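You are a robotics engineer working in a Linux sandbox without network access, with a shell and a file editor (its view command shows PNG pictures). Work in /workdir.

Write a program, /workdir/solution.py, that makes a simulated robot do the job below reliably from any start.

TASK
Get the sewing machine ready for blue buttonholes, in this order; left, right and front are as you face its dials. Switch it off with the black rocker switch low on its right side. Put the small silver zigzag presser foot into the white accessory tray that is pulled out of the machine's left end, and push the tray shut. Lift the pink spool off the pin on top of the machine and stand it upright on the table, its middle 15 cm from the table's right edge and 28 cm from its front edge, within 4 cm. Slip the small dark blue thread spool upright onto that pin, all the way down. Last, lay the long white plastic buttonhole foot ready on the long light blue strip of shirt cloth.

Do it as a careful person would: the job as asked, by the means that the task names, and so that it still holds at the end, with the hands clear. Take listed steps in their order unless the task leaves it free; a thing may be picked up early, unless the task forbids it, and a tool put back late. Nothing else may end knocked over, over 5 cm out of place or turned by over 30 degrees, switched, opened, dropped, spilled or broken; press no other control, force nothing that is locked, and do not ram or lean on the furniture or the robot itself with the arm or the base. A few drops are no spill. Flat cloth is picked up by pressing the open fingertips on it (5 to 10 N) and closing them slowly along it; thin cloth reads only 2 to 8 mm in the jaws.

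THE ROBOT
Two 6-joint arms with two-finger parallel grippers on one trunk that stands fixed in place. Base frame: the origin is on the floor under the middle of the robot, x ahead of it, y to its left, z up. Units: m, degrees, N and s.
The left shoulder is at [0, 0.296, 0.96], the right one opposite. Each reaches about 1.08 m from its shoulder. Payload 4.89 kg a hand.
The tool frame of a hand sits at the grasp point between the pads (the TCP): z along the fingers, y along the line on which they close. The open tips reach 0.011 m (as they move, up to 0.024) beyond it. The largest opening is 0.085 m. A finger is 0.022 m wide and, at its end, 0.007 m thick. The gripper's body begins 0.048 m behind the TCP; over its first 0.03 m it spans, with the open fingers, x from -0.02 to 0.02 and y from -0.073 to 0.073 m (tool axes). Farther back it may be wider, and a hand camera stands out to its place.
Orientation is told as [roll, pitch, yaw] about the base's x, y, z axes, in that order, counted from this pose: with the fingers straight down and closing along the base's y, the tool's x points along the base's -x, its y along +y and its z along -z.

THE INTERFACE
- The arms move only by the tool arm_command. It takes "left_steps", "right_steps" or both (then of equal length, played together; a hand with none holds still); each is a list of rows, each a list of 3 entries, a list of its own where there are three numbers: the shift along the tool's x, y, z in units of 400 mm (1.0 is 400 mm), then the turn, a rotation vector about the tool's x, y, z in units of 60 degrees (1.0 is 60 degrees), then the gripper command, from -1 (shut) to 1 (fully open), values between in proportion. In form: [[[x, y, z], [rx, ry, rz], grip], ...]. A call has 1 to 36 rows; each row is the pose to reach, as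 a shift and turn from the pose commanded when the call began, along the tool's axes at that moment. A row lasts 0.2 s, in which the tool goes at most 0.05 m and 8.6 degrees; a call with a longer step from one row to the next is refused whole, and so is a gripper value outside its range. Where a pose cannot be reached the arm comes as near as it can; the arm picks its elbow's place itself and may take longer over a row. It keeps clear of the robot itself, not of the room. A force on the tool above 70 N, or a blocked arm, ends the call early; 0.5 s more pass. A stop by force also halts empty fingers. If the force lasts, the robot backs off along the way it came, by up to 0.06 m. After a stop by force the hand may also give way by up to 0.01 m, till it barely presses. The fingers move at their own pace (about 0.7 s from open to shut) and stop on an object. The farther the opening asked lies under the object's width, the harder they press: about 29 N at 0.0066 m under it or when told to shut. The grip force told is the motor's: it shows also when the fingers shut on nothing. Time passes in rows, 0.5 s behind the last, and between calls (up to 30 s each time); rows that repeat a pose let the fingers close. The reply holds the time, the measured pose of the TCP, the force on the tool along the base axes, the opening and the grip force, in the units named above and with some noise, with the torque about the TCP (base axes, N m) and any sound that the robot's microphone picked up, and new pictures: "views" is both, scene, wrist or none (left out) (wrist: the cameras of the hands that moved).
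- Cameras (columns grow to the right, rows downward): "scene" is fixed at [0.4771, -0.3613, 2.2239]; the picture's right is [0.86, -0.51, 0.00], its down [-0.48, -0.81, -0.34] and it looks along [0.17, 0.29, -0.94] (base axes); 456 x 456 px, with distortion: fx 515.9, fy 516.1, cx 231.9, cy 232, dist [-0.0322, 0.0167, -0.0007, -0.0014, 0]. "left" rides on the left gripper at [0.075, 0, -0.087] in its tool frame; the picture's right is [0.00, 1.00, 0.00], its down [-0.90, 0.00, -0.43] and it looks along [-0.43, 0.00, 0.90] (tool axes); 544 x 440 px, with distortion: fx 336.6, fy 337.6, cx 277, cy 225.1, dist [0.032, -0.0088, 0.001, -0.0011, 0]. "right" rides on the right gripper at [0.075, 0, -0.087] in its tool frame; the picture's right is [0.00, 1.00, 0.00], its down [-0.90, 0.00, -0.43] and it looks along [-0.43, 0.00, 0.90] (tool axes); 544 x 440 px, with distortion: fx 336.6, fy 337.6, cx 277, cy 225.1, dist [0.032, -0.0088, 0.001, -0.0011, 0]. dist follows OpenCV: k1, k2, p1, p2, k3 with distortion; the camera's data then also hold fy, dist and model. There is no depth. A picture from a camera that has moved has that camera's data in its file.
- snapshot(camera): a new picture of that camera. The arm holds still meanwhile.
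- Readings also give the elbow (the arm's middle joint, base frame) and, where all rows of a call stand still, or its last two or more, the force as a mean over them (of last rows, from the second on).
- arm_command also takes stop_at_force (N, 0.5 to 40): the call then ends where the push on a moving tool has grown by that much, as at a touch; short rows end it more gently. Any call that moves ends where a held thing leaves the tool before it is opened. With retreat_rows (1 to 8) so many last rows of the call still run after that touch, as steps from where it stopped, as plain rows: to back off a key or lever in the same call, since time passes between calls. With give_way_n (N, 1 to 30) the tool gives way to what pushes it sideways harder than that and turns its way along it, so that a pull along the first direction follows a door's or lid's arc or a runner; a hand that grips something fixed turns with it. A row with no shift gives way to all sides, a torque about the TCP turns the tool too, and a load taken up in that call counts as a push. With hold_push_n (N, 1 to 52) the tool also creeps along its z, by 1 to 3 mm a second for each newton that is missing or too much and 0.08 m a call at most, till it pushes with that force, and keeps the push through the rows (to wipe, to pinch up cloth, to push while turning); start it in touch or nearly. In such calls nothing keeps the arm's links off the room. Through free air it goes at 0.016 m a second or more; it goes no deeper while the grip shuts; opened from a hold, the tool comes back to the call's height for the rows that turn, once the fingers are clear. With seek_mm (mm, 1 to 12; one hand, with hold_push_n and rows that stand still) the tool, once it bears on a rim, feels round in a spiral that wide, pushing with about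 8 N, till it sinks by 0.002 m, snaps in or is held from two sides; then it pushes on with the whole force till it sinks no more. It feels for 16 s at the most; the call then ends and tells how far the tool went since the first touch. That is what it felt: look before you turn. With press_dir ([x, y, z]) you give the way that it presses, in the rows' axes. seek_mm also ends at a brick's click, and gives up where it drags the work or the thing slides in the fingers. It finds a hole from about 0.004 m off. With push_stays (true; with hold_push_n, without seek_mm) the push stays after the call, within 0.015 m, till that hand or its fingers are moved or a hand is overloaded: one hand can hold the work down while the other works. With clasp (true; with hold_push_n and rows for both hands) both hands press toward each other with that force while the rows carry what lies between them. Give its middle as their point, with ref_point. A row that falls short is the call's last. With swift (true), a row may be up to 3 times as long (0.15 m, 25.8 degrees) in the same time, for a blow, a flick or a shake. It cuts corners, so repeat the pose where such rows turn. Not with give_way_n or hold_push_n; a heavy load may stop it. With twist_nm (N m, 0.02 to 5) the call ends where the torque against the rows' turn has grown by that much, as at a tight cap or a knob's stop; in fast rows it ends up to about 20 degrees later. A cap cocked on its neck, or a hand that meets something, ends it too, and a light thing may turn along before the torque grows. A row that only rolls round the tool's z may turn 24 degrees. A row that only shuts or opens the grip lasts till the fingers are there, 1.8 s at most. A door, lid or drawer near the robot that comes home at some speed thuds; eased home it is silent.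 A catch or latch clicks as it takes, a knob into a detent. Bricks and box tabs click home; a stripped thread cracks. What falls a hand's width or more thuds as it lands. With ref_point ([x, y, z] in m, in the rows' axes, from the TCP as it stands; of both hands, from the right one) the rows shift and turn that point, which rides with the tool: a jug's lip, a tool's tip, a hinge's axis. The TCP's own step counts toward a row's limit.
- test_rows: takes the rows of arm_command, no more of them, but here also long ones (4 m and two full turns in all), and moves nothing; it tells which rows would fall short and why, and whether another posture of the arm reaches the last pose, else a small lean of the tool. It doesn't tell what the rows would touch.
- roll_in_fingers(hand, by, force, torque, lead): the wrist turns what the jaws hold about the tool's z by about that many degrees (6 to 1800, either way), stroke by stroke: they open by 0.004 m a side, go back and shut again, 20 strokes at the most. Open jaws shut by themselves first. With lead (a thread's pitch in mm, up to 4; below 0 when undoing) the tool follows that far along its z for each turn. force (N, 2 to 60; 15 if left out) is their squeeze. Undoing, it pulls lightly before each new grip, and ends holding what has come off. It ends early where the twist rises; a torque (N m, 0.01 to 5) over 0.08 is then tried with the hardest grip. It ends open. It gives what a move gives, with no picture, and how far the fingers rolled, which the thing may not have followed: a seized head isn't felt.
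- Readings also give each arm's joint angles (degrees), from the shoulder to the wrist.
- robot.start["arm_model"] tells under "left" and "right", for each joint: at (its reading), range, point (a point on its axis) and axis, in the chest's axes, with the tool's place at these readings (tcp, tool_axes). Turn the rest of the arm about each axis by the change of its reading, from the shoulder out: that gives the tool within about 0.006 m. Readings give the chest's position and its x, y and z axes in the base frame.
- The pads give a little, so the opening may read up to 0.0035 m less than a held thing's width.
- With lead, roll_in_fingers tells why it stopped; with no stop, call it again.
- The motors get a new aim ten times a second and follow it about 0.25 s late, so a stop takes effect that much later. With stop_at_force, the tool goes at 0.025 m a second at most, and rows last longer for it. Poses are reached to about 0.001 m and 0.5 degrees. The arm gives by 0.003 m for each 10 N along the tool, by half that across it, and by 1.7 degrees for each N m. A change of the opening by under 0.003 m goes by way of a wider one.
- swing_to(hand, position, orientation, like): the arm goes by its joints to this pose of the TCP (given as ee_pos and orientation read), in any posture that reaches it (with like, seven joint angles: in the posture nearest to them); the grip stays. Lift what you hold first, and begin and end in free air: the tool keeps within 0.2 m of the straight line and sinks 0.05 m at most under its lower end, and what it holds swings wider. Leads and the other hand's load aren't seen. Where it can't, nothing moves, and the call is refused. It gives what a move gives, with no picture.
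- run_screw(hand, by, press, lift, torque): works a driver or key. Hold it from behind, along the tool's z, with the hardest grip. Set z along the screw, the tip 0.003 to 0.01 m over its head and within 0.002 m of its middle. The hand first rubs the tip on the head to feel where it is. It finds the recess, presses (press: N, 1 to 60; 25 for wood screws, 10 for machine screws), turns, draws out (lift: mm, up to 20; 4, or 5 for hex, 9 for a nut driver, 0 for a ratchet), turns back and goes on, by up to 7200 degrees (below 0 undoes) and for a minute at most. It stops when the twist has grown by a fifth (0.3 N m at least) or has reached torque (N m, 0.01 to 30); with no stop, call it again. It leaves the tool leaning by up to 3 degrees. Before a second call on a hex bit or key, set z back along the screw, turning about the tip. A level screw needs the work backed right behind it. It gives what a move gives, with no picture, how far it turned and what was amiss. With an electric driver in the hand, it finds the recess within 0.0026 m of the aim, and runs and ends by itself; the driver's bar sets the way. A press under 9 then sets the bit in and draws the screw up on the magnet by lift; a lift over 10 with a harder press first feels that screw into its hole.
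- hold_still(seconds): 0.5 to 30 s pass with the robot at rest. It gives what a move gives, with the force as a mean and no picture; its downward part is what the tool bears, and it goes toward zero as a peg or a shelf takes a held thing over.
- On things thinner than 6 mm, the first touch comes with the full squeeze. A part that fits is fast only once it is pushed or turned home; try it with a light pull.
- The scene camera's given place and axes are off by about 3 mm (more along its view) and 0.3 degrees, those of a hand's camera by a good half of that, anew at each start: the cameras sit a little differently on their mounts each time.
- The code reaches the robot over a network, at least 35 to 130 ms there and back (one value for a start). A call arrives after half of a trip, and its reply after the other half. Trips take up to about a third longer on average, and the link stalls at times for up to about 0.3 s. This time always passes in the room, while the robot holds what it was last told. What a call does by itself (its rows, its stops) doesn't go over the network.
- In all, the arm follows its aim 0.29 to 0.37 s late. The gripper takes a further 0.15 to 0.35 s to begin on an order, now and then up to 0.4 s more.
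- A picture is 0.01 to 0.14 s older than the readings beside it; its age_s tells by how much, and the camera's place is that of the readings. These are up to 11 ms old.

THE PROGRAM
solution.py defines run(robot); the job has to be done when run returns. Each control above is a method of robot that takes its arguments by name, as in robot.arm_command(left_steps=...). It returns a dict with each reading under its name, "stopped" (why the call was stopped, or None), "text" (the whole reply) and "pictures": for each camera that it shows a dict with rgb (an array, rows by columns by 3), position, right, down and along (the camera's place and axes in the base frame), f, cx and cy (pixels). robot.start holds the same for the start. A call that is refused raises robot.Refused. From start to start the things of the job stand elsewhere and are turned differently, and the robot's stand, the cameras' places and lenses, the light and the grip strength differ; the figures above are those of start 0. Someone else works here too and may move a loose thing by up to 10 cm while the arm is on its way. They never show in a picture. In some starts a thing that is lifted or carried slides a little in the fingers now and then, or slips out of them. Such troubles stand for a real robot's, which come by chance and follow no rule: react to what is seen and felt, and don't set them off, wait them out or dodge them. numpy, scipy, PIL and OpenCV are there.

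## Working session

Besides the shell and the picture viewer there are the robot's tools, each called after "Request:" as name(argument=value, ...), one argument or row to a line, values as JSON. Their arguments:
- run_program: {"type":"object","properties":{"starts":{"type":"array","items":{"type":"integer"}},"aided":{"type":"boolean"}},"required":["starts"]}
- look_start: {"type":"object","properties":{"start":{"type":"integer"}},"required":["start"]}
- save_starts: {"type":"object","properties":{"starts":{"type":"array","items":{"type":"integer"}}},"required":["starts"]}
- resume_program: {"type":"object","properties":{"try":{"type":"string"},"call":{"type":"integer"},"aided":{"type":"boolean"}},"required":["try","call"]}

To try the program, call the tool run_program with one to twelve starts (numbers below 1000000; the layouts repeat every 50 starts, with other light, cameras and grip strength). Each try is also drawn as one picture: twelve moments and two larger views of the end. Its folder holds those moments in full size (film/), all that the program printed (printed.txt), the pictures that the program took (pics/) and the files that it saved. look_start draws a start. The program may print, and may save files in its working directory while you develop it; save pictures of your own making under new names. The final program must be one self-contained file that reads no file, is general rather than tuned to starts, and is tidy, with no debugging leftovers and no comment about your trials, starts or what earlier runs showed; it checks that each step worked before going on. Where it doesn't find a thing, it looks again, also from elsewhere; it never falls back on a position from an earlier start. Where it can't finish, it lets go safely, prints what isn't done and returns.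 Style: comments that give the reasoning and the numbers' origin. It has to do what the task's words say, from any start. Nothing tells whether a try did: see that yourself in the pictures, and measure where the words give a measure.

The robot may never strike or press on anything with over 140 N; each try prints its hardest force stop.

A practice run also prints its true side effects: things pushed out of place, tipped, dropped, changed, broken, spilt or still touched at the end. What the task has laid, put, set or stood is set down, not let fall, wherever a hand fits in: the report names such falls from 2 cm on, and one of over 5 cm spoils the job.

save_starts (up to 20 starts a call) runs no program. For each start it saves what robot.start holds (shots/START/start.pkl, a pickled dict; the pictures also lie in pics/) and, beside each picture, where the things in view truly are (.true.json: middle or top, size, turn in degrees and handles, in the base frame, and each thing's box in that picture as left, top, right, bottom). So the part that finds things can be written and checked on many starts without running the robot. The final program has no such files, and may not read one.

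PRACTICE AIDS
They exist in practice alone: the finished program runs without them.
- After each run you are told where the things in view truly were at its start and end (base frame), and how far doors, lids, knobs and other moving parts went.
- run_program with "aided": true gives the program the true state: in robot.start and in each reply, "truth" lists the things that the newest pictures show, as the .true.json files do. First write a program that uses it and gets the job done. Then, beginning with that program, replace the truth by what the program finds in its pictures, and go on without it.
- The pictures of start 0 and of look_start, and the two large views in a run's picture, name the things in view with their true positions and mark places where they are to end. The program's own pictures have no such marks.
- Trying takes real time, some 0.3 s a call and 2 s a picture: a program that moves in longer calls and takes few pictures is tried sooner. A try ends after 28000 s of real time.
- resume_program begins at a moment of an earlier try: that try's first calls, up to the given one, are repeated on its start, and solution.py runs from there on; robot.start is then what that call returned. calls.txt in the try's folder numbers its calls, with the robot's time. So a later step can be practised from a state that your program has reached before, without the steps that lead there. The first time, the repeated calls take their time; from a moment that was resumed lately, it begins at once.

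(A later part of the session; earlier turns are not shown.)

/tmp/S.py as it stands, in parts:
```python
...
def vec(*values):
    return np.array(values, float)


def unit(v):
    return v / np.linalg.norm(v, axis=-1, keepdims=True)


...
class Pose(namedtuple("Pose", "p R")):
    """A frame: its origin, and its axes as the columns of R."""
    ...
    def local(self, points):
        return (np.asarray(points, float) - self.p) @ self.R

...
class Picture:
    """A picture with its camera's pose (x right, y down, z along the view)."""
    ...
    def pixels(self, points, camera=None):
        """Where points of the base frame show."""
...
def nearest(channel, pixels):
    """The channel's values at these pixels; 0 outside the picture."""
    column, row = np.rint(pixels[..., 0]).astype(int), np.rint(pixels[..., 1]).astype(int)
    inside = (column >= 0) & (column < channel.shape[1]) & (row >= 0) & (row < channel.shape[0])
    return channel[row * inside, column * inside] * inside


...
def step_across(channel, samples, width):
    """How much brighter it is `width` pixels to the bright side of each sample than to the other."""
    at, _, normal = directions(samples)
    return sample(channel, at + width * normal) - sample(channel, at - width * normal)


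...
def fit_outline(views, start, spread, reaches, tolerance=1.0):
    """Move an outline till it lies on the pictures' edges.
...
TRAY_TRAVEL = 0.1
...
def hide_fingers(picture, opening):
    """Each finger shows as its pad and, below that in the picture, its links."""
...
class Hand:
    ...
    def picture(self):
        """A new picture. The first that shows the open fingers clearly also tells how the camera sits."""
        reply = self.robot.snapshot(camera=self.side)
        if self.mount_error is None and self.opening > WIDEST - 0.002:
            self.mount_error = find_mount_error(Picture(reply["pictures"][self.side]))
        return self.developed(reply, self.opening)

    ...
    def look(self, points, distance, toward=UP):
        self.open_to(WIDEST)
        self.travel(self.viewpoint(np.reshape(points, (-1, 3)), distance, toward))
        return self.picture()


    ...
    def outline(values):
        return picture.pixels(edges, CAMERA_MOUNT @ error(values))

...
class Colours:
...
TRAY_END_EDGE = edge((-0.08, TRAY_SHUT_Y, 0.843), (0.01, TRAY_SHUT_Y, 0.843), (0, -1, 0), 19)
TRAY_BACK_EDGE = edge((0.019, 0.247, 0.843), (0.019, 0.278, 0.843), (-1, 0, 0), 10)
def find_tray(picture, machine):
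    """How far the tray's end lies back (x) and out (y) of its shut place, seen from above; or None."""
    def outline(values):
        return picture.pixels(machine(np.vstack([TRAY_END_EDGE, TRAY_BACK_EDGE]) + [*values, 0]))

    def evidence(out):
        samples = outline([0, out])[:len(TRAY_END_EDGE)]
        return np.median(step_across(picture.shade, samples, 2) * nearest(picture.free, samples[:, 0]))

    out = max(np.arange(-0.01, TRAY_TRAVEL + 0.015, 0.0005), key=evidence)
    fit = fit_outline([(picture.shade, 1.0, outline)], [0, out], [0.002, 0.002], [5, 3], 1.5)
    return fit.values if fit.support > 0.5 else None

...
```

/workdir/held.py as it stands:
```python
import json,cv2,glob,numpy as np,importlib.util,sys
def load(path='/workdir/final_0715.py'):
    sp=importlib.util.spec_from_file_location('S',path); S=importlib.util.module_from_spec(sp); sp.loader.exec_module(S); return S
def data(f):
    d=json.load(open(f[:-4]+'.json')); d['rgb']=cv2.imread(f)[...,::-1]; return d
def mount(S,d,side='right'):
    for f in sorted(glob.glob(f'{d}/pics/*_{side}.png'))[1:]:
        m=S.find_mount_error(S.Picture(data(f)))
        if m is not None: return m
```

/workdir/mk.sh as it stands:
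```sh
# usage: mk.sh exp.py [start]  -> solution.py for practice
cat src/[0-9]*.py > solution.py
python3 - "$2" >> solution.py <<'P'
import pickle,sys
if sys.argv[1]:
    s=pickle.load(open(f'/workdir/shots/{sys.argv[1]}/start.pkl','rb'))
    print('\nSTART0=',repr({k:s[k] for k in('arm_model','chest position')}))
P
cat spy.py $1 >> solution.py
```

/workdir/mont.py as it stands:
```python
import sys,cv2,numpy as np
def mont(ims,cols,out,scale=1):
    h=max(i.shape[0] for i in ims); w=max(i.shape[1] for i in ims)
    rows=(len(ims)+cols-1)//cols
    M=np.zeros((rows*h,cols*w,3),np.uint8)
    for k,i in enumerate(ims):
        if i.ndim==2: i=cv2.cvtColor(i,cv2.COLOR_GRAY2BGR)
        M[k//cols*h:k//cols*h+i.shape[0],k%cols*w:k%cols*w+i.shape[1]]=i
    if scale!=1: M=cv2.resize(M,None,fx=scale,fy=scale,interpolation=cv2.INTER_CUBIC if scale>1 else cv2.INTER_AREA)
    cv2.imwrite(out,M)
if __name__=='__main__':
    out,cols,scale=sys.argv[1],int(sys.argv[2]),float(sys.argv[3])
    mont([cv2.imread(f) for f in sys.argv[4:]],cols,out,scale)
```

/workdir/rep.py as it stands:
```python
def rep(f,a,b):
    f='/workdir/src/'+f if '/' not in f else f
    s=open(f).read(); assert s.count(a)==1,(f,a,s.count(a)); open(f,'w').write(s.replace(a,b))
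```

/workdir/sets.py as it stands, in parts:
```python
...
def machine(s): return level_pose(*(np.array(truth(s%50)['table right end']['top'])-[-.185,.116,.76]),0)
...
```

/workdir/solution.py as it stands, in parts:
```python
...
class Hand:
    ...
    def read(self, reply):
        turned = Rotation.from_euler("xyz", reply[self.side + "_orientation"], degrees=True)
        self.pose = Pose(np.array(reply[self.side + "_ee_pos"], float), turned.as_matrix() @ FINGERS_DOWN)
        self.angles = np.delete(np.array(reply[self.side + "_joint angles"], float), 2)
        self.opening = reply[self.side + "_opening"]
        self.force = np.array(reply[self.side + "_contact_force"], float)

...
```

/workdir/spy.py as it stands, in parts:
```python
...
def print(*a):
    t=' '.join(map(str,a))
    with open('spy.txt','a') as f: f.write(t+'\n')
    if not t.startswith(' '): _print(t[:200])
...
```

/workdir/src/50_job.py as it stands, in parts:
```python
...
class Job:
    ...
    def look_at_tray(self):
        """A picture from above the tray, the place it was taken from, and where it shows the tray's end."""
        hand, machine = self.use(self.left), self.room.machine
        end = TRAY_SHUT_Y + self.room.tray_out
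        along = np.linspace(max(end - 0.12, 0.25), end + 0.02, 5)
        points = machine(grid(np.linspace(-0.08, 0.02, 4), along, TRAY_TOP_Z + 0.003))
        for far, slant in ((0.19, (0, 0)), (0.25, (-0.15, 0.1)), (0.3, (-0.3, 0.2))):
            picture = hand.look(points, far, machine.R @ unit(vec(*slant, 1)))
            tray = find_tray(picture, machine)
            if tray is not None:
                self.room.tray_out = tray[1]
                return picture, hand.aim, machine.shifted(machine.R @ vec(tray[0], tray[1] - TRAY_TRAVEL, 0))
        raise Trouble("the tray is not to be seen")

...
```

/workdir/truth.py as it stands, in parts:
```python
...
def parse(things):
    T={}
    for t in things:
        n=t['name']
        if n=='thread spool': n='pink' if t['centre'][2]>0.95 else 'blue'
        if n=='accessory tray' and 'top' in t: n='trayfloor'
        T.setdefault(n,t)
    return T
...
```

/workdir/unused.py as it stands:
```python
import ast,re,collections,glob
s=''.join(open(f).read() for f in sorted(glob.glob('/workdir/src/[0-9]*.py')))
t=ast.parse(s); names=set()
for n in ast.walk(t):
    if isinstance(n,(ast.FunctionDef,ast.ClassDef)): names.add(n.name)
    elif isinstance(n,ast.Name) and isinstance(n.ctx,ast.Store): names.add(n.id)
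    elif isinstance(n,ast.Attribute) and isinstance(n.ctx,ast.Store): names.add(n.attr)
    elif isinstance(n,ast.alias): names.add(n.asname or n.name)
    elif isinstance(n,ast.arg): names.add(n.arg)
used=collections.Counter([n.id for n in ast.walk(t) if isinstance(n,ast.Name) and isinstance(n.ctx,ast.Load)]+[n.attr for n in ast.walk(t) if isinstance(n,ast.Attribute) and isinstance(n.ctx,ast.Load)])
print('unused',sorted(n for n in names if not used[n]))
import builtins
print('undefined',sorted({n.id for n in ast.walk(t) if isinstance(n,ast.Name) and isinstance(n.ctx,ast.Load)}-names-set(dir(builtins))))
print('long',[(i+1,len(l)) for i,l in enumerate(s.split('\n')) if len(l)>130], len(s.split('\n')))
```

```bash
cd /workdir; ls runs/038_start172 runs/038_start186 runs/037_start200 | head -30; python3 - <<'E'
from rep import rep
rep('src/42_parts.py','''    def evidence(out):
        samples = outline([0, out])[:len(TRAY_END_EDGE)]
        return np.median(step_across(picture.shade, samples, 2) * nearest(picture.free, samples[:, 0]))

    out = max(np.arange(-0.01, TRAY_TRAVEL + 0.015, 0.0005), key=evidence)
    fit = fit_outline([(picture.shade, 1.0, outline)], [0, out], [0.002, 0.002], [5, 3], 1.5)
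''','''    def evidence(side, values):
        samples = picture.pixels(machine(side + [*values, 0]))
        return np.median(step_across(picture.shade, samples, 2) * nearest(picture.free, samples[:, 0]))

    out = max(np.arange(-0.01, TRAY_TRAVEL + 0.015, 0.0005), key=lambda y: evidence(TRAY_END_EDGE, (0, y)))
    # The machine's turn is known to about a degree, which makes 6 mm out here.
    back = max(np.arange(-0.008, 0.0081, 0.0005), key=lambda x: evidence(TRAY_BACK_EDGE, (x, out)))
    fit = fit_outline([(picture.shade, 1.0, outline)], [back, out], [0.002, 0.002], [5, 3], 1.5)
''')
E
cat src/[0-9]*.py > /tmp/N.py
cat > t42.py <<'E'
import pickle,numpy as np
from held import *
S=load('/tmp/S.py'); N=load('/tmp/N.py')
for d,m,ml,pin,fs in pickle.load(open('tray_set.pkl','rb')):
    if m is None: continue
    for f,o in fs:
        out=[]
        for M in (S,N):
            p=M.Picture(data(f),M.Pose(*ml)); M.hide_fingers(p,.085); mm=M.Pose(*m)
            v=M.find_tray(p,mm)
            out.append(None if v is None else ((mm([.019+v[0],.285+v[1],0])-np.array(pin)-[.019,.285+o,0])[:2]*1000).round(1))
        print(d[-3:],f[-12:-9],o,mm.local(p.camera.p).round(3),*out)
E
python3 t42.py
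```

```text
runs/037_start200:
calls.txt
film.png
printed.txt
solution.py

runs/038_start172:
calls.txt
film
film.png
pics
printed.txt
solution.py

runs/038_start186:
calls.txt
film
film.png
pics
printed.txt
solution.py
169 042 0.1 [-0.027  0.328  1.037] [-0.4 -1.4] [-0.4 -1.4]
169 083 0.1 [-0.029  0.329  1.037] [-0.5 -1.1] [-0.5 -1.1]
169 098 0 [-0.033  0.296  1.036] [-0.6 -1.4] [-0.6 -1.5]
173 042 0.1 [-0.027  0.328  1.04 ] [ 0.3 -0.6] [ 0.3 -0.6]
173 076 0.1 [-0.027  0.329  1.04 ] [ 0.4 -0.7] [ 0.4 -0.7]
173 091 0 [-0.034  0.294  1.038] [ 0.2 -1.2] [ 0.2 -1.2]
179 043 0.1 [-0.03   0.331  1.037] [ 0.6 -1.7] [ 0.6 -1.7]
179 065 0 [-0.027  0.331  1.032] [ 0.9 98.4] [ 0.9 98.4]
179 097 0.1 [-0.031  0.329  1.035] [ 0.4 -1.7] [ 0.4 -1.7]
179 112 0 [-0.035  0.294  1.034] [ 0.4 -1.9] [ 0.4 -1.9]
180 045 0.1 [-0.029  0.324  1.034] [ 0.4 -1.6] [ 0.4 -1.6]
180 113 0.1 [-0.029  0.325  1.034] [ 0.1 -1.7] [ 0.1 -1.7]
180 128 0 [-0.035  0.292  1.035] [ 0.  -2.3] [ 0.  -2.3]
181 083 0.1 [-0.026  0.329  1.04 ] [-5.8 -0.7] [-0.  -0.6]
181 098 0 [-0.039  0.291  1.039] None [-0.  -1.1]
181 104 0 [-0.088  0.333  1.139] [-0.5  9.8] [-0.5  9.8]
181 119 0 [-0.04   0.289  1.04 ] None [-0.3 -1.5]
181 122 0 [-0.049  0.29   1.098] None [ 0.1 -1.2]
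181 125 0 [-0.101  0.315  1.139] [-0.4  6.3] [-0.4  6.3]
181 140 0 [-0.042  0.289  1.039] None [-0.3 -1.7]
181 143 0 [-0.049  0.305  1.097] [-4.7 -0.9] [-0.1 -0.9]
183 042 0.1 [-0.029  0.329  1.037] [ 0.3 -0.9] [ 0.3 -0.9]
183 077 0.1 [-0.03   0.329  1.036] [-0.  -0.7] [-0.  -0.7]
183 092 0 [-0.036  0.295  1.034] [-0.2 -1.2] [-0.2 -1.2]
184 044 0.1 [-0.03   0.327  1.037] [-0.4 -0.6] [-0.4 -0.6]
184 079 0.1 [-0.032  0.329  1.036] [-0.4 -0.7] [-0.4 -0.7]
184 094 0 [-0.035  0.293  1.035] [-0.3 -1.1] [-0.3 -1.1]
185 043 0.1 [-0.025  0.331  1.04 ] [ 0.7 -0.7] [ 0.7 -0.7]
185 079 0.1 [-0.023  0.332  1.041] [ 0.8 -0.6] [ 0.8 -0.6]
185 094 0 [-0.035  0.294  1.039] [ 0.4 -1.3] [ 0.4 -1.3]
187 042 0.1 [-0.03   0.33   1.035] [ 0.8 -0.9] [ 0.8 -0.9]
187 078 0.1 [-0.03   0.33   1.034] [ 0.7 -0.9] [ 0.7 -0.9]
187 093 0 [-0.037  0.296  1.033] [ 0.7 -1.1] [ 0.7 -1.1]
189 045 0.1 [-0.026  0.325  1.036] [-0.1 -1.7] [-0.1 -1.7]
189 080 0.1 [-0.026  0.327  1.035] [ 0.  -1.6] [ 0.  -1.6]
189 095 0 [-0.034  0.294  1.036] [-0.  -1.8] [-0.  -1.8]
```

```bash
cd /workdir; python3 - <<'E'
from rep import rep
rep('src/50_job.py','''        for far, slant in ((0.19, (0, 0)), (0.25, (-0.15, 0.1)), (0.3, (-0.3, 0.2))):
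            picture = hand.look(points, far, machine.R @ unit(vec(*slant, 1)))
''','''        for far, slant in ((0.19, 0), (0.25, -0.15), (0.3, -0.3)):   # never from the left, where the end face would show
            picture = hand.look(points, far, machine.R @ unit(vec(slant, 0, 1)))
''')
E
for n in 179 180; do cat runs/038_start$n/printed.txt; ls runs/038_start$n/pics/*left.png | sed 's/.*\///' | tr '\n' ' '; echo; done
python3 - <<'E'
import cv2,glob
from mont import mont
ims=[]
for n,rng in ((179,(44,96)),(180,(46,112))):
    for f in sorted(glob.glob(f'runs/038_start{n}/pics/*left.png')):
        k=int(f[-12:-9])
        if rng[0]<k<rng[1]:
            im=cv2.imread(f); cv2.putText(im,f'{n} {k}',(4,18),0,.6,(0,255,255),2); ims.append(cv2.resize(im,None,fx=.75,fy=.75))
mont(ims,4,'v/a.png'); print(len(ims))
E
```

```text
Trouble: the fingers missed the zigzag foot.
Trouble: the buttonhole foot slipped out of the fingers.
All steps are done.
000_left.png 003_left.png 043_left.png 047_left.png 050_left.png 065_left.png 068_left.png 072_left.png 097_left.png 112_left.png 193_left.png 196_left.png 200_left.png 214_left.png 217_left.png 221_left.png 239_left.png 242_left.png 
Trouble: the fingers missed the zigzag foot.
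All steps are done.
000_left.png 003_left.png 045_left.png 048_left.png 052_left.png 055_left.png 071_left.png 075_left.png 078_left.png 082_left.png 113_left.png 128_left.png 205_left.png 209_left.png 212_left.png 231_left.png 234_left.png 
12
```

View /workdir/v/a.png

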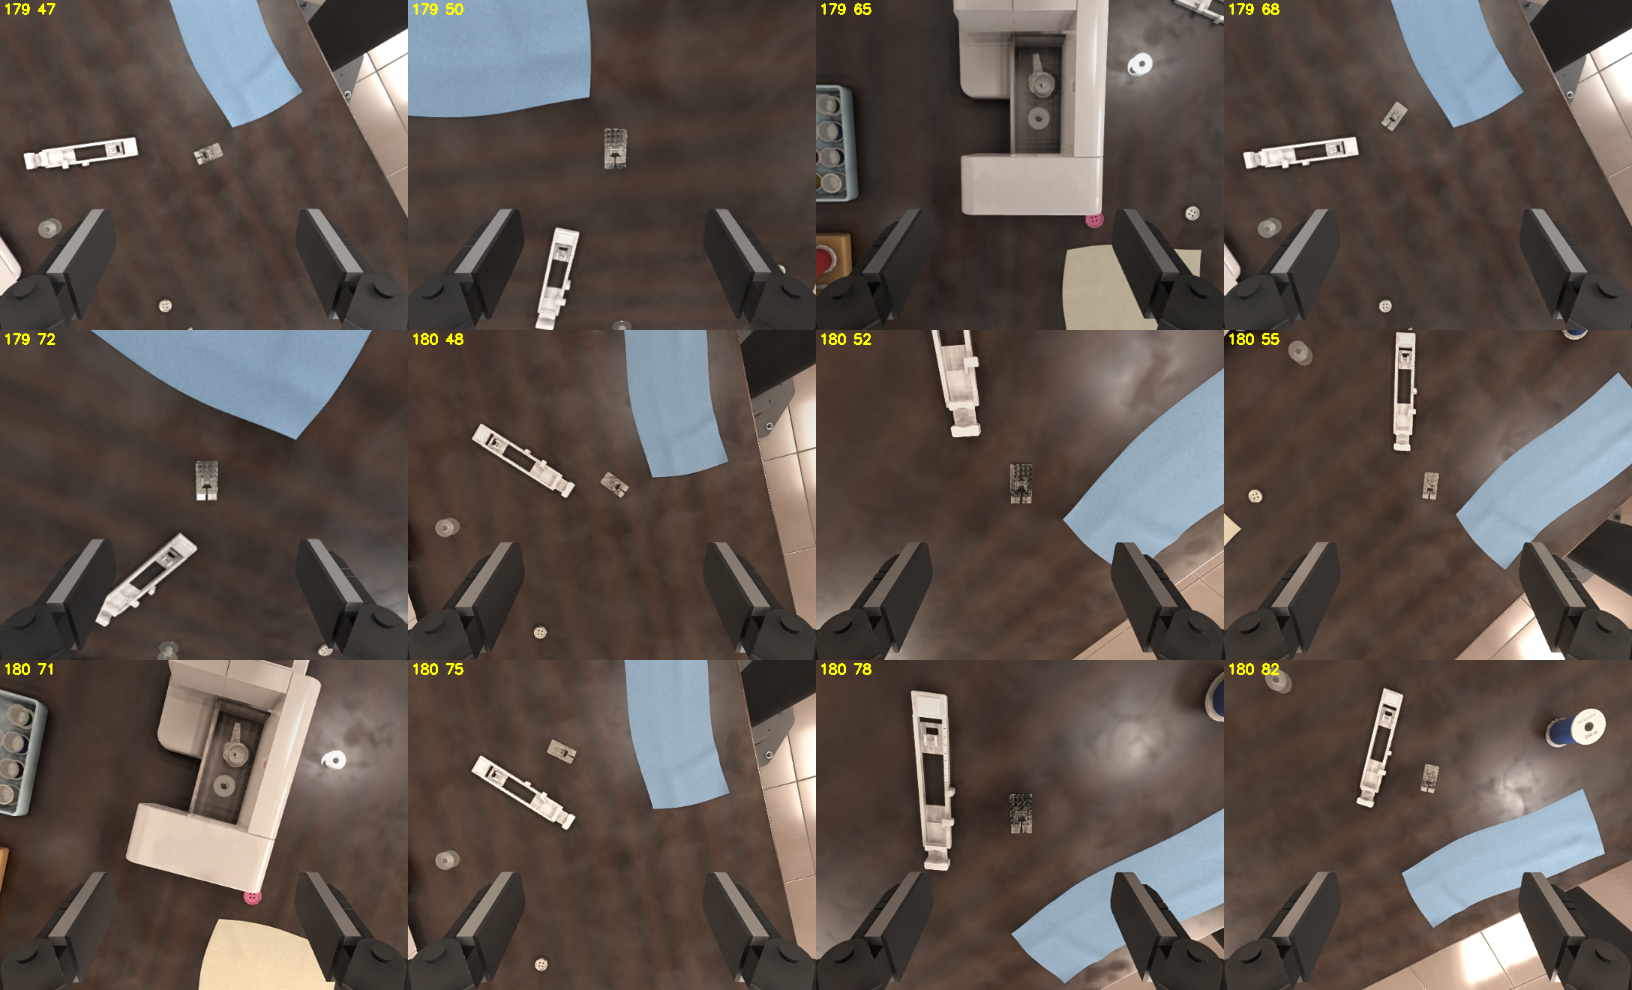

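```bash
cd /workdir; sh mk.sh e_none.py; python3 -c "import ast;ast.parse(open('solution.py').read())"; df -h /workdir | tail -1
```

```text
/dev/vda        252G  2.3G   79G   3% /
```

Request:
run_program(
  starts=[259,222,226,227,242,202,239],
  aided=true,
)

```text
start 259: the program ran to its end; ended at 368 s after 208 calls; force stops 0; side effects: none; picture: runs/052_start259/film.png
truly, at the start (base frame, m): power switch middle [0.974, -0.249, 0.818], turned to 12.0 degrees (shut -12.0, open 12.0); zigzag presser foot middle [0.772, 0.036, 0.763], turned 87.0 degrees; accessory tray middle [0.971, 0.153, 0.812], slid to 0.1 (shut 0.0, open 0.1); thread spool middle [1.02, -0.176, 1.081], turned -59.0 degrees; table right end top [0.835, -0.06, 0.76], turned -90.0 degrees; thread spool middle [0.799, -0.159, 0.787], turned -40.0 degrees; spool pin top [1.02, -0.176, 1.054], turned -90.0 degrees; white buttonhole foot middle [0.772, 0.001, 0.764], turned 90.0 degrees; shirt placket strip middle [0.582, -0.035, 0.761]
truly, at the end (base frame, m): power switch middle [0.974, -0.249, 0.818], turned to -12.0 degrees (shut -12.0, open 12.0); accessory tray middle [0.971, 0.053, 0.812], slid to 0.0 (shut 0.0, open 0.1); thread spool middle [0.771, -0.091, 0.787], turned -47.0 degrees; table right end top [0.835, -0.06, 0.76], turned -90.0 degrees; thread spool middle [1.018, -0.177, 1.081], turned -100.0 degrees; spool pin top [1.02, -0.176, 1.054], turned -90.0 degrees; white buttonhole foot middle [0.581, -0.043, 0.765], turned -4.0 degrees; shirt placket strip middle [0.582, -0.035, 0.761]
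truly, parts that move: power switch turns from -12 (shut) to 12 (open) degrees: 12 at the start, -12 to 12 on the way, -12 at the end; accessory tray slides from 0 (shut) to 100 (open) mm: 100 at the start, -0 to 100 on the way, 0 at the end; winder spindle turns from 0 (shut) to 360 (open) degrees: -0 at the start, -0 to -0 on the way, -0 at the end; bobbin winder slides from 0 (shut) to 10 (open) mm: 0 at the start, 0 to 0 on the way, 0 at the end; stitch dial turns from -100 (shut) to 100 (open) degrees: -60 at the start, -60 to -60 on the way, -60 at the end; thread tension dial turns from -50 (shut) to 50 (open) degrees: -0 at the start, -0 to -0 on the way, -0 at the end; hand wheel turns from 0 (shut) to 360 (open) degrees: 0 at the start, 0 to 0 on the way, 0 at the end; stitch length dial turns from -90 (shut) to 90 (open) degrees: 45 at the start, 45 to 45 on the way, 45 at the end
Trouble: the fingers missed the zigzag foot.
All steps are done.

start 222: the program ran to its end; ended at 352 s after 193 calls; force stops 0; side effects: none; picture: runs/052_start222/film.png
truly, at the start (base frame, m): power switch middle [0.824, -0.149, 0.818], turned to 12.0 degrees (shut -12.0, open 12.0); zigzag presser foot middle [0.701, 0.124, 0.763], turned -170.0 degrees; accessory tray top [0.829, 0.212, 0.782], turned -90.0 degrees; accessory tray middle [0.821, 0.254, 0.812], slid to 0.1 (shut 0.0, open 0.1); thread spool middle [0.87, -0.076, 1.081], turned -59.0 degrees; table right end top [0.685, 0.04, 0.76], turned -90.0 degrees; thread spool middle [0.577, -0.032, 0.787], turned 135.0 degrees; spool pin top [0.87, -0.076, 1.054], turned -90.0 degrees; white buttonhole foot middle [0.624, 0.098, 0.764], turned 55.0 degrees; shirt placket strip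 middle [0.432, 0.065, 0.761]
truly, at the end (base frame, m): power switch middle [0.824, -0.149, 0.818], turned to -12.0 degrees (shut -12.0, open 12.0); accessory tray middle [0.821, 0.154, 0.812], slid to 0.0 (shut 0.0, open 0.1); thread spool middle [0.633, 0.011, 0.787], turned -60.0 degrees; table right end top [0.685, 0.04, 0.76], turned -90.0 degrees; thread spool middle [0.869, -0.077, 1.081], turned 65.0 degrees; white buttonhole foot middle [0.431, 0.056, 0.765], turned -4.0 degrees; shirt placket strip middle [0.433, 0.065, 0.761]
truly, parts that move: power switch turns from -12 (shut) to 12 (open) degrees: 12 at the start, -12 to 12 on the way, -12 at the end; accessory tray slides from 0 (shut) to 100 (open) mm: 100 at the start, -0 to 100 on the way, 0 at the end; winder spindle turns from 0 (shut) to 360 (open) degrees: -0 at the start, -0 to -0 on the way, -0 at the end; bobbin winder slides from 0 (shut) to 10 (open) mm: 0 at the start, 0 to 0 on the way, 0 at the end; stitch dial turns from -100 (shut) to 100 (open) degrees: -60 at the start, -60 to -60 on the way, -60 at the end; thread tension dial turns from -50 (shut) to 50 (open) degrees: -0 at the start, -0 to -0 on the way, -0 at the end; hand wheel turns from 0 (shut) to 360 (open) degrees: 0 at the start, 0 to 0 on the way, 0 at the end; stitch length dial turns from -90 (shut) to 90 (open) degrees: 45 at the start, 45 to 45 on the way, 45 at the end
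All steps are done.

start 226: the program ran to its end; ended at 338 s after 194 calls; force stops 0; side effects: none; picture: runs/052_start226/film.png
truly, at the start (base frame, m): power switch middle [0.924, -0.199, 0.818], turned to 12.0 degrees (shut -12.0, open 12.0); zigzag presser foot middle [0.66, 0.179, 0.763], turned -93.0 degrees; accessory tray middle [0.921, 0.203, 0.812], slid to 0.1 (shut 0.0, open 0.1); thread spool middle [0.97, -0.126, 1.081], turned -59.0 degrees; table right end top [0.785, -0.01, 0.76], turned -90.0 degrees; thread spool middle [0.609, -0.063, 0.787], turned -58.0 degrees; spool pin top [0.97, -0.126, 1.054], turned -90.0 degrees; white buttonhole foot middle [0.738, 0.113, 0.764], turned 0.0 degrees; shirt placket strip middle [0.532, 0.015, 0.761]
truly, at the end (base frame, m): power switch middle [0.924, -0.199, 0.818], turned to -12.0 degrees (shut -12.0, open 12.0); accessory tray middle [0.921, 0.104, 0.812], slid to 0.0 (shut 0.0, open 0.1); thread spool middle [0.735, -0.046, 0.787], turned -64.0 degrees; table right end top [0.785, -0.01, 0.76], turned -90.0 degrees; thread spool middle [0.969, -0.126, 1.081], turned -123.0 degrees; spool pin top [0.97, -0.126, 1.054], turned -90.0 degrees; white buttonhole foot middle [0.532, 0.007, 0.765], turned -4.0 degrees; shirt placket strip middle [0.532, 0.015, 0.761]
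truly, parts that move: power switch turns from -12 (shut) to 12 (open) degrees: 12 at the start, -12 to 12 on the way, -12 at the end; accessory tray slides from 0 (shut) to 100 (open) mm: 100 at the start, -0 to 100 on the way, 0 at the end; winder spindle turns from 0 (shut) to 360 (open) degrees: -0 at the start, -0 to -0 on the way, -0 at the end; bobbin winder slides from 0 (shut) to 10 (open) mm: 0 at the start, 0 to 0 on the way, 0 at the end; stitch dial turns from -100 (shut) to 100 (open) degrees: -60 at the start, -60 to -60 on the way, -60 at the end; thread tension dial turns from -50 (shut) to 50 (open) degrees: -0 at the start, -0 to -0 on the way, 0 at the end; hand wheel turns from 0 (shut) to 360 (open) degrees: 0 at the start, 0 to 0 on the way, 0 at the end; stitch length dial turns from -90 (shut) to 90 (open) degrees: 45 at the start, 45 to 45 on the way, 45 at the end
All steps are done.

start 227: the program ran to its end; ended at 354 s after 196 calls; force stops 0; side effects: none; picture: runs/052_start227/film.png
truly, at the start (base frame, m): zigzag presser foot middle [0.859, 0.122, 0.763], turned 150.0 degrees; accessory tray middle [0.971, 0.153, 0.812], slid to 0.1 (shut 0.0, open 0.1); thread spool middle [1.02, -0.176, 1.081], turned -59.0 degrees; table right end top [0.835, -0.06, 0.76], turned -90.0 degrees; thread spool middle [0.706, -0.148, 0.787], turned 62.0 degrees; spool pin top [1.02, -0.176, 1.054], turned -90.0 degrees; white buttonhole foot middle [0.814, 0.018, 0.764], turned 15.0 degrees; shirt placket strip middle [0.582, -0.035, 0.761]
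truly, at the end (base frame, m): power switch middle [0.974, -0.249, 0.818], turned to -12.0 degrees (shut -12.0, open 12.0); accessory tray middle [0.971, 0.053, 0.812], slid to 0.0 (shut 0.0, open 0.1); thread spool middle [0.783, -0.099, 0.787], turned -50.0 degrees; table right end top [0.835, -0.06, 0.76], turned -90.0 degrees; thread spool middle [1.02, -0.175, 1.081], turned 2.0 degrees; spool pin top [1.02, -0.176, 1.054], turned -90.0 degrees; white buttonhole foot middle [0.581, -0.044, 0.765], turned -4.0 degrees; shirt placket strip middle [0.582, -0.036, 0.761]
truly, parts that move: accessory tray slides from 0 (shut) to 100 (open) mm: 100 at the start, -0 to 100 on the way, 0 at the end; power switch turns from -12 (shut) to 12 (open) degrees: 12 at the start, -12 to 12 on the way, -12 at the end; winder spindle turns from 0 (shut) to 360 (open) degrees: -0 at the start, -0 to -0 on the way, -0 at the end; bobbin winder slides from 0 (shut) to 10 (open) mm: 0 at the start, 0 to 0 on the way, 0 at the end; stitch dial turns from -100 (shut) to 100 (open) degrees: -60 at the start, -60 to -60 on the way, -60 at the end; thread tension dial turns from -50 (shut) to 50 (open) degrees: -0 at the start, -0 to -0 on the way, 0 at the end; hand wheel turns from 0 (shut) to 360 (open) degrees: 0 at the start, 0 to 0 on the way, 0 at the end; stitch length dial turns from -90 (shut) to 90 (open) degrees: 45 at the start, 45 to 45 on the way, 45 at the end
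All steps are done.

start 242: the program ran to its end; ended at 385 s after 213 calls; force stops 0; side effects: none; picture: runs/052_start242/film.png
truly, at the start (base frame, m): power switch middle [0.824, -0.149, 0.818], turned to 12.0 degrees (shut -12.0, open 12.0); zigzag presser foot middle [0.74, 0.124, 0.763], turned 130.0 degrees; accessory tray middle [0.821, 0.254, 0.812], slid to 0.1 (shut 0.0, open 0.1); thread spool middle [0.87, -0.076, 1.081], turned -59.0 degrees; table right end top [0.685, 0.04, 0.76], turned -90.0 degrees; thread spool middle [0.565, -0.049, 0.787], turned -112.0 degrees; white buttonhole foot middle [0.611, 0.082, 0.764], turned 76.0 degrees; shirt placket strip middle [0.432, 0.065, 0.761]
truly, at the end (base frame, m): accessory tray middle [0.821, 0.154, 0.812], slid to 0.0 (shut 0.0, open 0.1); thread spool middle [0.635, 0.002, 0.787], turned -60.0 degrees; table right end top [0.685, 0.04, 0.76], turned -90.0 degrees; thread spool middle [0.869, -0.075, 1.081], turned 177.0 degrees; white buttonhole foot middle [0.431, 0.056, 0.765], turned -4.0 degrees; shirt placket strip middle [0.432, 0.065, 0.761]
truly, parts that move: power switch turns from -12 (shut) to 12 (open) degrees: 12 at the start, -12 to 12 on the way, -12 at the end; accessory tray slides from 0 (shut) to 100 (open) mm: 100 at the start, -0 to 100 on the way, 0 at the end; winder spindle turns from 0 (shut) to 360 (open) degrees: -0 at the start, -0 to -0 on the way, -0 at the end; bobbin winder slides from 0 (shut) to 10 (open) mm: 0 at the start, 0 to 0 on the way, 0 at the end; stitch dial turns from -100 (shut) to 100 (open) degrees: -60 at the start, -60 to -60 on the way, -60 at the end; thread tension dial turns from -50 (shut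) to 50 (open) degrees: -0 at the start, -0 to -0 on the way, -0 at the end; hand wheel turns from 0 (shut) to 360 (open) degrees: 0 at the start, 0 to 0 on the way, -0 at the end; stitch length dial turns from -90 (shut) to 90 (open) degrees: 45 at the start, 45 to 45 on the way, 45 at the end
Trouble: the buttonhole foot slipped out of the fingers.
All steps are done.

start 202: the program ran to its end; ended at 323 s after 181 calls; force stops 0; side effects: none; picture: runs/052_start202/film.png
truly, at the start (base frame, m): power switch middle [0.774, -0.049, 0.818], turned to 12.0 degrees (shut -12.0, open 12.0); zigzag presser foot middle [0.495, 0.269, 0.763], turned 3.0 degrees; accessory tray top [0.779, 0.312, 0.782], turned -90.0 degrees; accessory tray middle [0.771, 0.354, 0.812], slid to 0.1 (shut 0.0, open 0.1); thread spool middle [0.82, 0.024, 1.081], turned -59.0 degrees; table right end top [0.635, 0.14, 0.76], turned -90.0 degrees; thread spool middle [0.505, 0.044, 0.787], turned -83.0 degrees; spool pin top [0.82, 0.024, 1.054], turned -90.0 degrees; white buttonhole foot middle [0.621, 0.221, 0.764], turned 106.0 degrees; shirt placket strip middle [0.382, 0.165, 0.761]; stitch dial middle [0.731, 0.004, 1.0], turned to -60.0 degrees (shut -100.0, open 100.0)
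truly, at the end (base frame, m): power switch middle [0.774, -0.049, 0.818], turned to -12.0 degrees (shut -12.0, open 12.0); accessory tray middle [0.771, 0.254, 0.812], slid to 0.0 (shut 0.0, open 0.1); thread spool middle [0.583, 0.101, 0.787], turned -58.0 degrees; table right end top [0.635, 0.14, 0.76], turned -90.0 degrees; thread spool middle [0.819, 0.024, 1.081], turned -153.0 degrees; spool pin top [0.82, 0.024, 1.054], turned -90.0 degrees; white buttonhole foot middle [0.385, 0.176, 0.765], turned 176.0 degrees; shirt placket strip middle [0.382, 0.165, 0.761]
truly, parts that move: power switch turns from -12 (shut) to 12 (open) degrees: 12 at the start, -12 to 12 on the way, -12 at the end; accessory tray slides from 0 (shut) to 100 (open) mm: 100 at the start, -0 to 100 on the way, 0 at the end; stitch dial turns from -100 (shut) to 100 (open) degrees: -60 at the start, -60 to -60 on the way, -60 at the end; thread tension dial turns from -50 (shut) to 50 (open) degrees: -0 at the start, -0 to -0 on the way, 0 at the end; reverse key slides from 0 (shut) to 3 (open) mm: -0 at the start, -0 to -0 on the way, -0 at the end; start and stop key slides from 0 (shut) to 3 (open) mm: -0 at the start, -0 to -0 on the way, -0 at the end; winder spindle turns from 0 (shut) to 360 (open) degrees: -0 at the start, -0 to -0 on the way, -0 at the end; bobbin winder slides from 0 (shut) to 10 (open) mm: 0 at the start, 0 to 0 on the way, 0 at the end
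All steps are done.

start 239: the program ran to its end; ended at 314 s after 177 calls; force stops 0; side effects: none; picture: runs/052_start239/film.png
truly, at the start (base frame, m): power switch middle [0.774, -0.049, 0.818], turned to 12.0 degrees (shut -12.0, open 12.0); zigzag presser foot middle [0.49, 0.221, 0.763], turned -73.0 degrees; accessory tray top [0.779, 0.312, 0.782], turned -90.0 degrees; accessory tray middle [0.771, 0.354, 0.812], slid to 0.1 (shut 0.0, open 0.1); thread spool middle [0.82, 0.024, 1.081], turned -59.0 degrees; table right end top [0.635, 0.14, 0.76], turned -90.0 degrees; thread spool middle [0.501, 0.078, 0.787], turned -40.0 degrees; spool pin top [0.82, 0.024, 1.054], turned -90.0 degrees; white buttonhole foot middle [0.592, 0.197, 0.764], turned -42.0 degrees; shirt placket strip middle [0.382, 0.165, 0.761]; thread tension dial middle [0.734, 0.163, 1.008], turned to -0.0 degrees (shut -50.0, open 50.0); reverse key middle [0.737, 0.225, 0.972], slid to -0.0 (shut 0.0, open 0.003); stitch dial middle [0.731, 0.004, 1.0], turned to -60.0 degrees (shut -100.0, open 100.0)
truly, at the end (base frame, m): power switch middle [0.774, -0.049, 0.818], turned to -12.0 degrees (shut -12.0, open 12.0); accessory tray middle [0.771, 0.254, 0.812], slid to 0.0 (shut 0.0, open 0.1); thread spool middle [0.588, 0.091, 0.787], turned -59.0 degrees; table right end top [0.635, 0.14, 0.76], turned -90.0 degrees; thread spool middle [0.818, 0.024, 1.081], turned -110.0 degrees; spool pin top [0.82, 0.024, 1.054], turned -90.0 degrees; white buttonhole foot middle [0.381, 0.158, 0.765], turned -4.0 degrees; shirt placket strip middle [0.382, 0.165, 0.761]
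truly, parts that move: power switch turns from -12 (shut) to 12 (open) degrees: 12 at the start, -12 to 12 on the way, -12 at the end; accessory tray slides from 0 (shut) to 100 (open) mm: 100 at the start, -0 to 100 on the way, 0 at the end; thread tension dial turns from -50 (shut) to 50 (open) degrees: -0 at the start, -0 to -0 on the way, -0 at the end; reverse key slides from 0 (shut) to 3 (open) mm: -0 at the start, -0 to -0 on the way, -0 at the end; stitch dial turns from -100 (shut) to 100 (open) degrees: -60 at the start, -60 to -60 on the way, -60 at the end; start and stop key slides from 0 (shut) to 3 (open) mm: -0 at the start, -0 to -0 on the way, -0 at the end; winder spindle turns from 0 (shut) to 360 (open) degrees: -0 at the start, -0 to -0 on the way, 0 at the end; bobbin winder slides from 0 (shut) to 10 (open) mm: 0 at the start, 0 to 0 on the way, 0 at the end
All steps are done.
```

```bash
cd /workdir; for n in 259 222 226 227 242; do echo "=== $n"; awk '/slide_clear/{c=3} c>0{print; c--}' runs/052_start$n/spy.txt | cut -c1-190 | head -24; done; echo; grep -n "Trouble" -B12 -A3 runs/052_start259/spy.txt | cut -c1-190
```

```text
=== 259
  39 66.7 l 11 [0.7402, 0.035, 0.8766] [-0.1, -20.2, 0.1] F [0.1, -0.2, 0.2] w 0.0853  slide_clear
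  40 snapshot left stow_zigzag_foot/take_foot/slide_clear/look_again
   = note blue -? | butt [0.772 0.003] err [0.1 2.1] 0 | clot -? | zigz [0.771 0.036] err [-0.6 -0.3] -1 0.8s
  41 69.2 l 1 [0.7403, 0.0351, 0.8765] [-0.1, -20.1, 0.1] F [0.7, 0.8, -0.4] w 0.0043  slide_clear
  42 70.6 l 4 [0.7716, 0.0364, 0.8067] [0.0, -20.0, 0.1] F [-0.5, -0.6, -0.3] w 0.0043  slide_clear
  43 74.8 l 24 stop=2.5 [0.7706, 0.0356, 0.7919] [-0.1, -20.1, 0.2] F [0.1, -0.2, 0.2] w 0.0001 TOUCH slide_clear
  44 77.5 l 10 hold=3 [0.7445, 0.0509, 0.7889] [0.1, -19.9, 0.0] F [0.6, 0.2, 1.0] w 0.0041  slide_clear
  45 78.5 l 2 [0.7445, 0.0508, 0.7911] [0.1, -19.9, 0.0] F [-0.3, -0.4, 0.8] w 0.0041  slide_clear
  46 79.6 l 1 [0.7445, 0.0508, 0.791] [0.1, -19.9, 0.0] F [0.1, 0.3, 0.4] w 0.0096  slide_clear
  47 81.2 l 5 [0.7138, 0.0499, 0.8755] [0.1, -19.9, 0.0] F [0.0, -1.0, 0.5] w 0.0096  slide_clear
  48 82.8 l 1 [0.7139, 0.0499, 0.8756] [0.1, -19.9, 0.0] F [0.6, 0.3, -0.1] w 0.0854  find
  50 88.4 l 22 [0.7158, 0.0496, 0.937] [11.8, 16.3, -143.3] F [0.1, -0.2, 1.0] w 0.0854  find
=== 222
  40 69.0 l 25 [0.7014, 0.1244, 0.8744] [0.0, -15.1, -29.8] F [0.3, -0.2, 0.2] w 0.0855  slide_clear
  41 snapshot left stow_zigzag_foot/take_foot/slide_clear/look_again
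   = note blue -? | butt -? | clot -? | zigz [0.7   0.124] err [-0.9  0.5] -1 1.0s
  42 72.1 l 1 [0.7014, 0.1245, 0.8745] [0.0, -15.1, -29.7] F [-0.4, -0.3, -0.4] w 0.0034  slide_clear
  43 73.8 l 4 [0.7224, 0.1128, 0.7998] [0.0, -15.1, -29.8] F [0.3, -0.6, -0.7] w 0.0034  slide_clear
  44 78.1 l 23 stop=2.5 [0.7214, 0.1126, 0.7862] [0.0, -15.1, -29.8] F [0.5, 0.0, 0.6] w 0.0034 TOUCH slide_clear
  45 80.9 l 10 hold=3 [0.6956, 0.1274, 0.7861] [0.0, -15.2, -29.7] F [1.0, -1.1, 2.9] w 0.0034  slide_clear
  46 82.0 l 2 [0.6952, 0.1266, 0.7881] [0.0, -15.1, -29.7] F [0.4, 0.1, 0.8] w 0.0034  slide_clear
  47 83.5 l 1 [0.6952, 0.1266, 0.7882] [0.0, -15.1, -29.7] F [-0.3, -0.2, -0.4] w 0.0085  slide_clear
  48 85.3 l 5 [0.6748, 0.1363, 0.8752] [0.0, -15.1, -29.7] F [-0.5, 0.8, -0.6] w 0.0085  slide_clear
  49 87.0 l 1 [0.6748, 0.1363, 0.8751] [0.0, -15.1, -29.7] F [0.3, -0.1, -0.5] w 0.0851  find
  51 92.7 l 22 [0.6467, 0.132, 0.9521] [-0.2, 20.0, -165.2] F [-0.7, -0.4, 0.1] w 0.0851  find
=== 226
=== 227
  43 71.7 l 11 [0.8597, 0.1221, 0.8727] [-0.1, -14.8, 0.3] F [0.3, -0.6, -0.1] w 0.0852  slide_clear
  44 snapshot left stow_zigzag_foot/take_foot/slide_clear/look_again
   = note blue -? | butt -? | clot -? | zigz [0.858 0.121] err [-0.6 -0.8] -1 1.0s
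  45 74.8 l 1 [0.8597, 0.1222, 0.8726] [-0.1, -14.7, 0.4] F [-0.3, -0.1, -0.4] w 0.0041  slide_clear
  46 76.3 l 4 [0.8823, 0.1238, 0.8017] [0.2, -15.2, 0.3] F [-0.3, 0.8, -0.1] w 0.0041  slide_clear
  47 80.8 l 24 stop=2.5 [0.8821, 0.1207, 0.7862] [0.2, -15.3, 0.3] F [-0.2, -0.4, -0.1] w 0.0041 TOUCH slide_clear
  48 83.5 l 10 hold=3 [0.8524, 0.1204, 0.7861] [0.2, -15.4, 0.4] F [1.7, 0.1, 3.6] w 0.0041  slide_clear
  49 84.7 l 2 [0.8522, 0.1216, 0.7886] [0.2, -15.3, 0.3] F [0.0, 0.8, 0.2] w 0.0041  slide_clear
  50 85.8 l 1 [0.8523, 0.1216, 0.7888] [0.2, -15.3, -0.2] F [0.8, -0.3, -0.1] w 0.008  slide_clear
  51 87.6 l 5 [0.8287, 0.121, 0.8739] [0.2, -15.3, -0.2] F [-0.8, 0.2, -0.4] w 0.008  slide_clear
  52 89.3 l 1 [0.8287, 0.121, 0.8739] [0.2, -15.3, -0.2] F [-0.4, 0.1, -0.8] w 0.0847  find
  54 95.0 l 22 [0.8057, 0.1146, 0.9409] [7.7, 17.1, -142.1] F [0.3, -0.2, 0.7] w 0.0847  find
=== 242
  40 69.5 l 21 [0.7093, 0.1258, 0.8754] [0.2, -20.3, -0.1] F [-0.1, -0.5, 1.1] w 0.0853  slide_clear
  41 snapshot left stow_zigzag_foot/take_foot/slide_clear/look_again
   = note blue -? | butt -? | clot -? | zigz [0.74  0.125] err [0.4 1.2] -0 0.9s
  42 72.6 l 1 [0.7093, 0.1257, 0.8756] [0.1, -20.3, 0.0] F [0.4, -0.4, 0.0] w 0.0045  slide_clear
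  43 74.2 l 4 [0.7408, 0.1252, 0.8066] [0.2, -20.2, 0.0] F [0.5, 0.8, 0.3] w 0.0045  slide_clear
  44 78.2 l 23 stop=2.5 [0.7412, 0.1242, 0.792] [-0.1, -19.9, 0.1] F [-0.1, 0.3, 0.4] w 0.0 TOUCH slide_clear
  45 81.6 l 13 hold=3 [0.6965, 0.1248, 0.7921] [-0.1, -20.0, 0.1] F [0.9, -0.3, 2.2] w 0.0042  slide_clear
  46 82.8 l 2 [0.6959, 0.1244, 0.7942] [-0.2, -19.9, 0.1] F [0.8, -0.1, -0.2] w 0.0042  slide_clear
  47 84.2 l 1 [0.6968, 0.125, 0.7941] [-0.2, -19.9, 0.1] F [-0.2, 0.3, 0.0] w 0.0102  slide_clear
  48 86.0 l 5 [0.6649, 0.124, 0.8783] [-0.2, -20.0, 0.1] F [-0.5, -0.1, 0.8] w 0.0102  slide_clear
  49 87.8 l 1 [0.6648, 0.124, 0.8784] [-0.2, -19.9, 0.1] F [0.2, -0.1, 0.6] w 0.0847  find
  51 93.6 l 22 [0.6661, 0.1241, 0.9374] [12.1, 16.2, -142.9] F [0.6, 0.2, -0.7] w 0.0847  find

55-  52 snapshot left stow_zigzag_foot/take_foot/find
56-   = note blue -? | butt [0.773 0.003] err [1.1 2.1] 0 | clot -? | zigz [0.761 0.046] err [1.4 0.6] -1 0.8s
57-  54 96.5 l 22 [0.7601, 0.0446, 0.8731] [2.4, -3.1, -37.8] F [-0.6, 0.0, -0.5] w 0.0854  take_foot
58-  55 98.3 l 6 [0.7662, 0.0447, 0.8545] [0.0, 0.0, -2.7] F [-0.4, -0.2, 1.0] w 0.0854  take_foot
59-  56 snapshot left stow_zigzag_foot/take_foot/look_again
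60-   = note blue -? | butt [0.773 0.003] err [1.1 2.1] -1 | clot -? | zigz [0.76  0.045] err [-0.1  0.1] 1 0.9s
61-  57 101.0 l 1 [0.7662, 0.0448, 0.8545] [0.0, 0.0, -2.8] F [-0.5, -0.6, -0.5] w 0.0295  take_foot
62-  58 102.3 l 3 [0.7656, 0.0449, 0.7986] [-0.1, -0.2, -1.2] F [0.2, 0.7, 0.7] w 0.0295  take_foot
63-   ! MOVED zigzag presser foot [([0.76, 0.045, 0.763], 0)] -> [0.817, 0.076, 0.763] 0
64-  59 105.5 l 16 stop=2.5 [0.765, 0.045, 0.7837] [-0.1, -0.2, -1.2] F [0.4, -0.3, 0.2] w 0.0295 TOUCH take_foot
65-  60 106.9 l 1 [0.7652, 0.045, 0.7842] [0.1, 0.2, -1.2] F [0.4, -2.3, 1.1] w 0.0116  take_foot
66-  61 108.7 l 1 [0.7651, 0.0451, 0.7838] [0.0, 0.1, -1.2] F [0.3, 0.3, 2.0] w 0.0  take_foot
67:Trouble: the fingers missed the zigzag foot.
68-  62 110.4 l 5 [0.764, 0.0449, 0.8737] [0.0, 0.1, -1.2] F [-0.4, 0.8, 0.3] w 0.0  rise
69-  64 117.3 l 28 [0.9588, 0.1832, 0.9298] [0.0, 19.9, 134.9] F [0.9, 0.8, 0.2] w 0.0  foot_in_tray
70-  65 119.1 l 1 [0.9589, 0.1832, 0.9299] [0.0, 19.9, 134.9] F [-0.1, -0.5, 0.1] w 0.0851  foot_in_tray
```

```bash
cd /workdir; cat src/[0-9]*.py > solution.py; cp solution.py final_1425.py; md5sum solution.py; python3 -m pyflakes solution.py 2>&1 | head; python3 unused.py 2>&1 | tail -5; grep -n "open(\|pickle\|truth\|print(" solution.py
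```

```text
9cfee8eec485be01d824153d9a1e663a  solution.py
python3.13: No module named pyflakes
unused ['_', '__call__', '__matmul__', 'run']
undefined ['trouble']
long [] 2254
2219:                print(f"Trouble: {trouble}.")
2246:        print(f"Stopped: {trouble}. Not done: {'; '.join(what for _, what in steps)}.")
2248:        print("All steps are done.")
2253:            print(f"A hand is not clear: {trouble}.")
```

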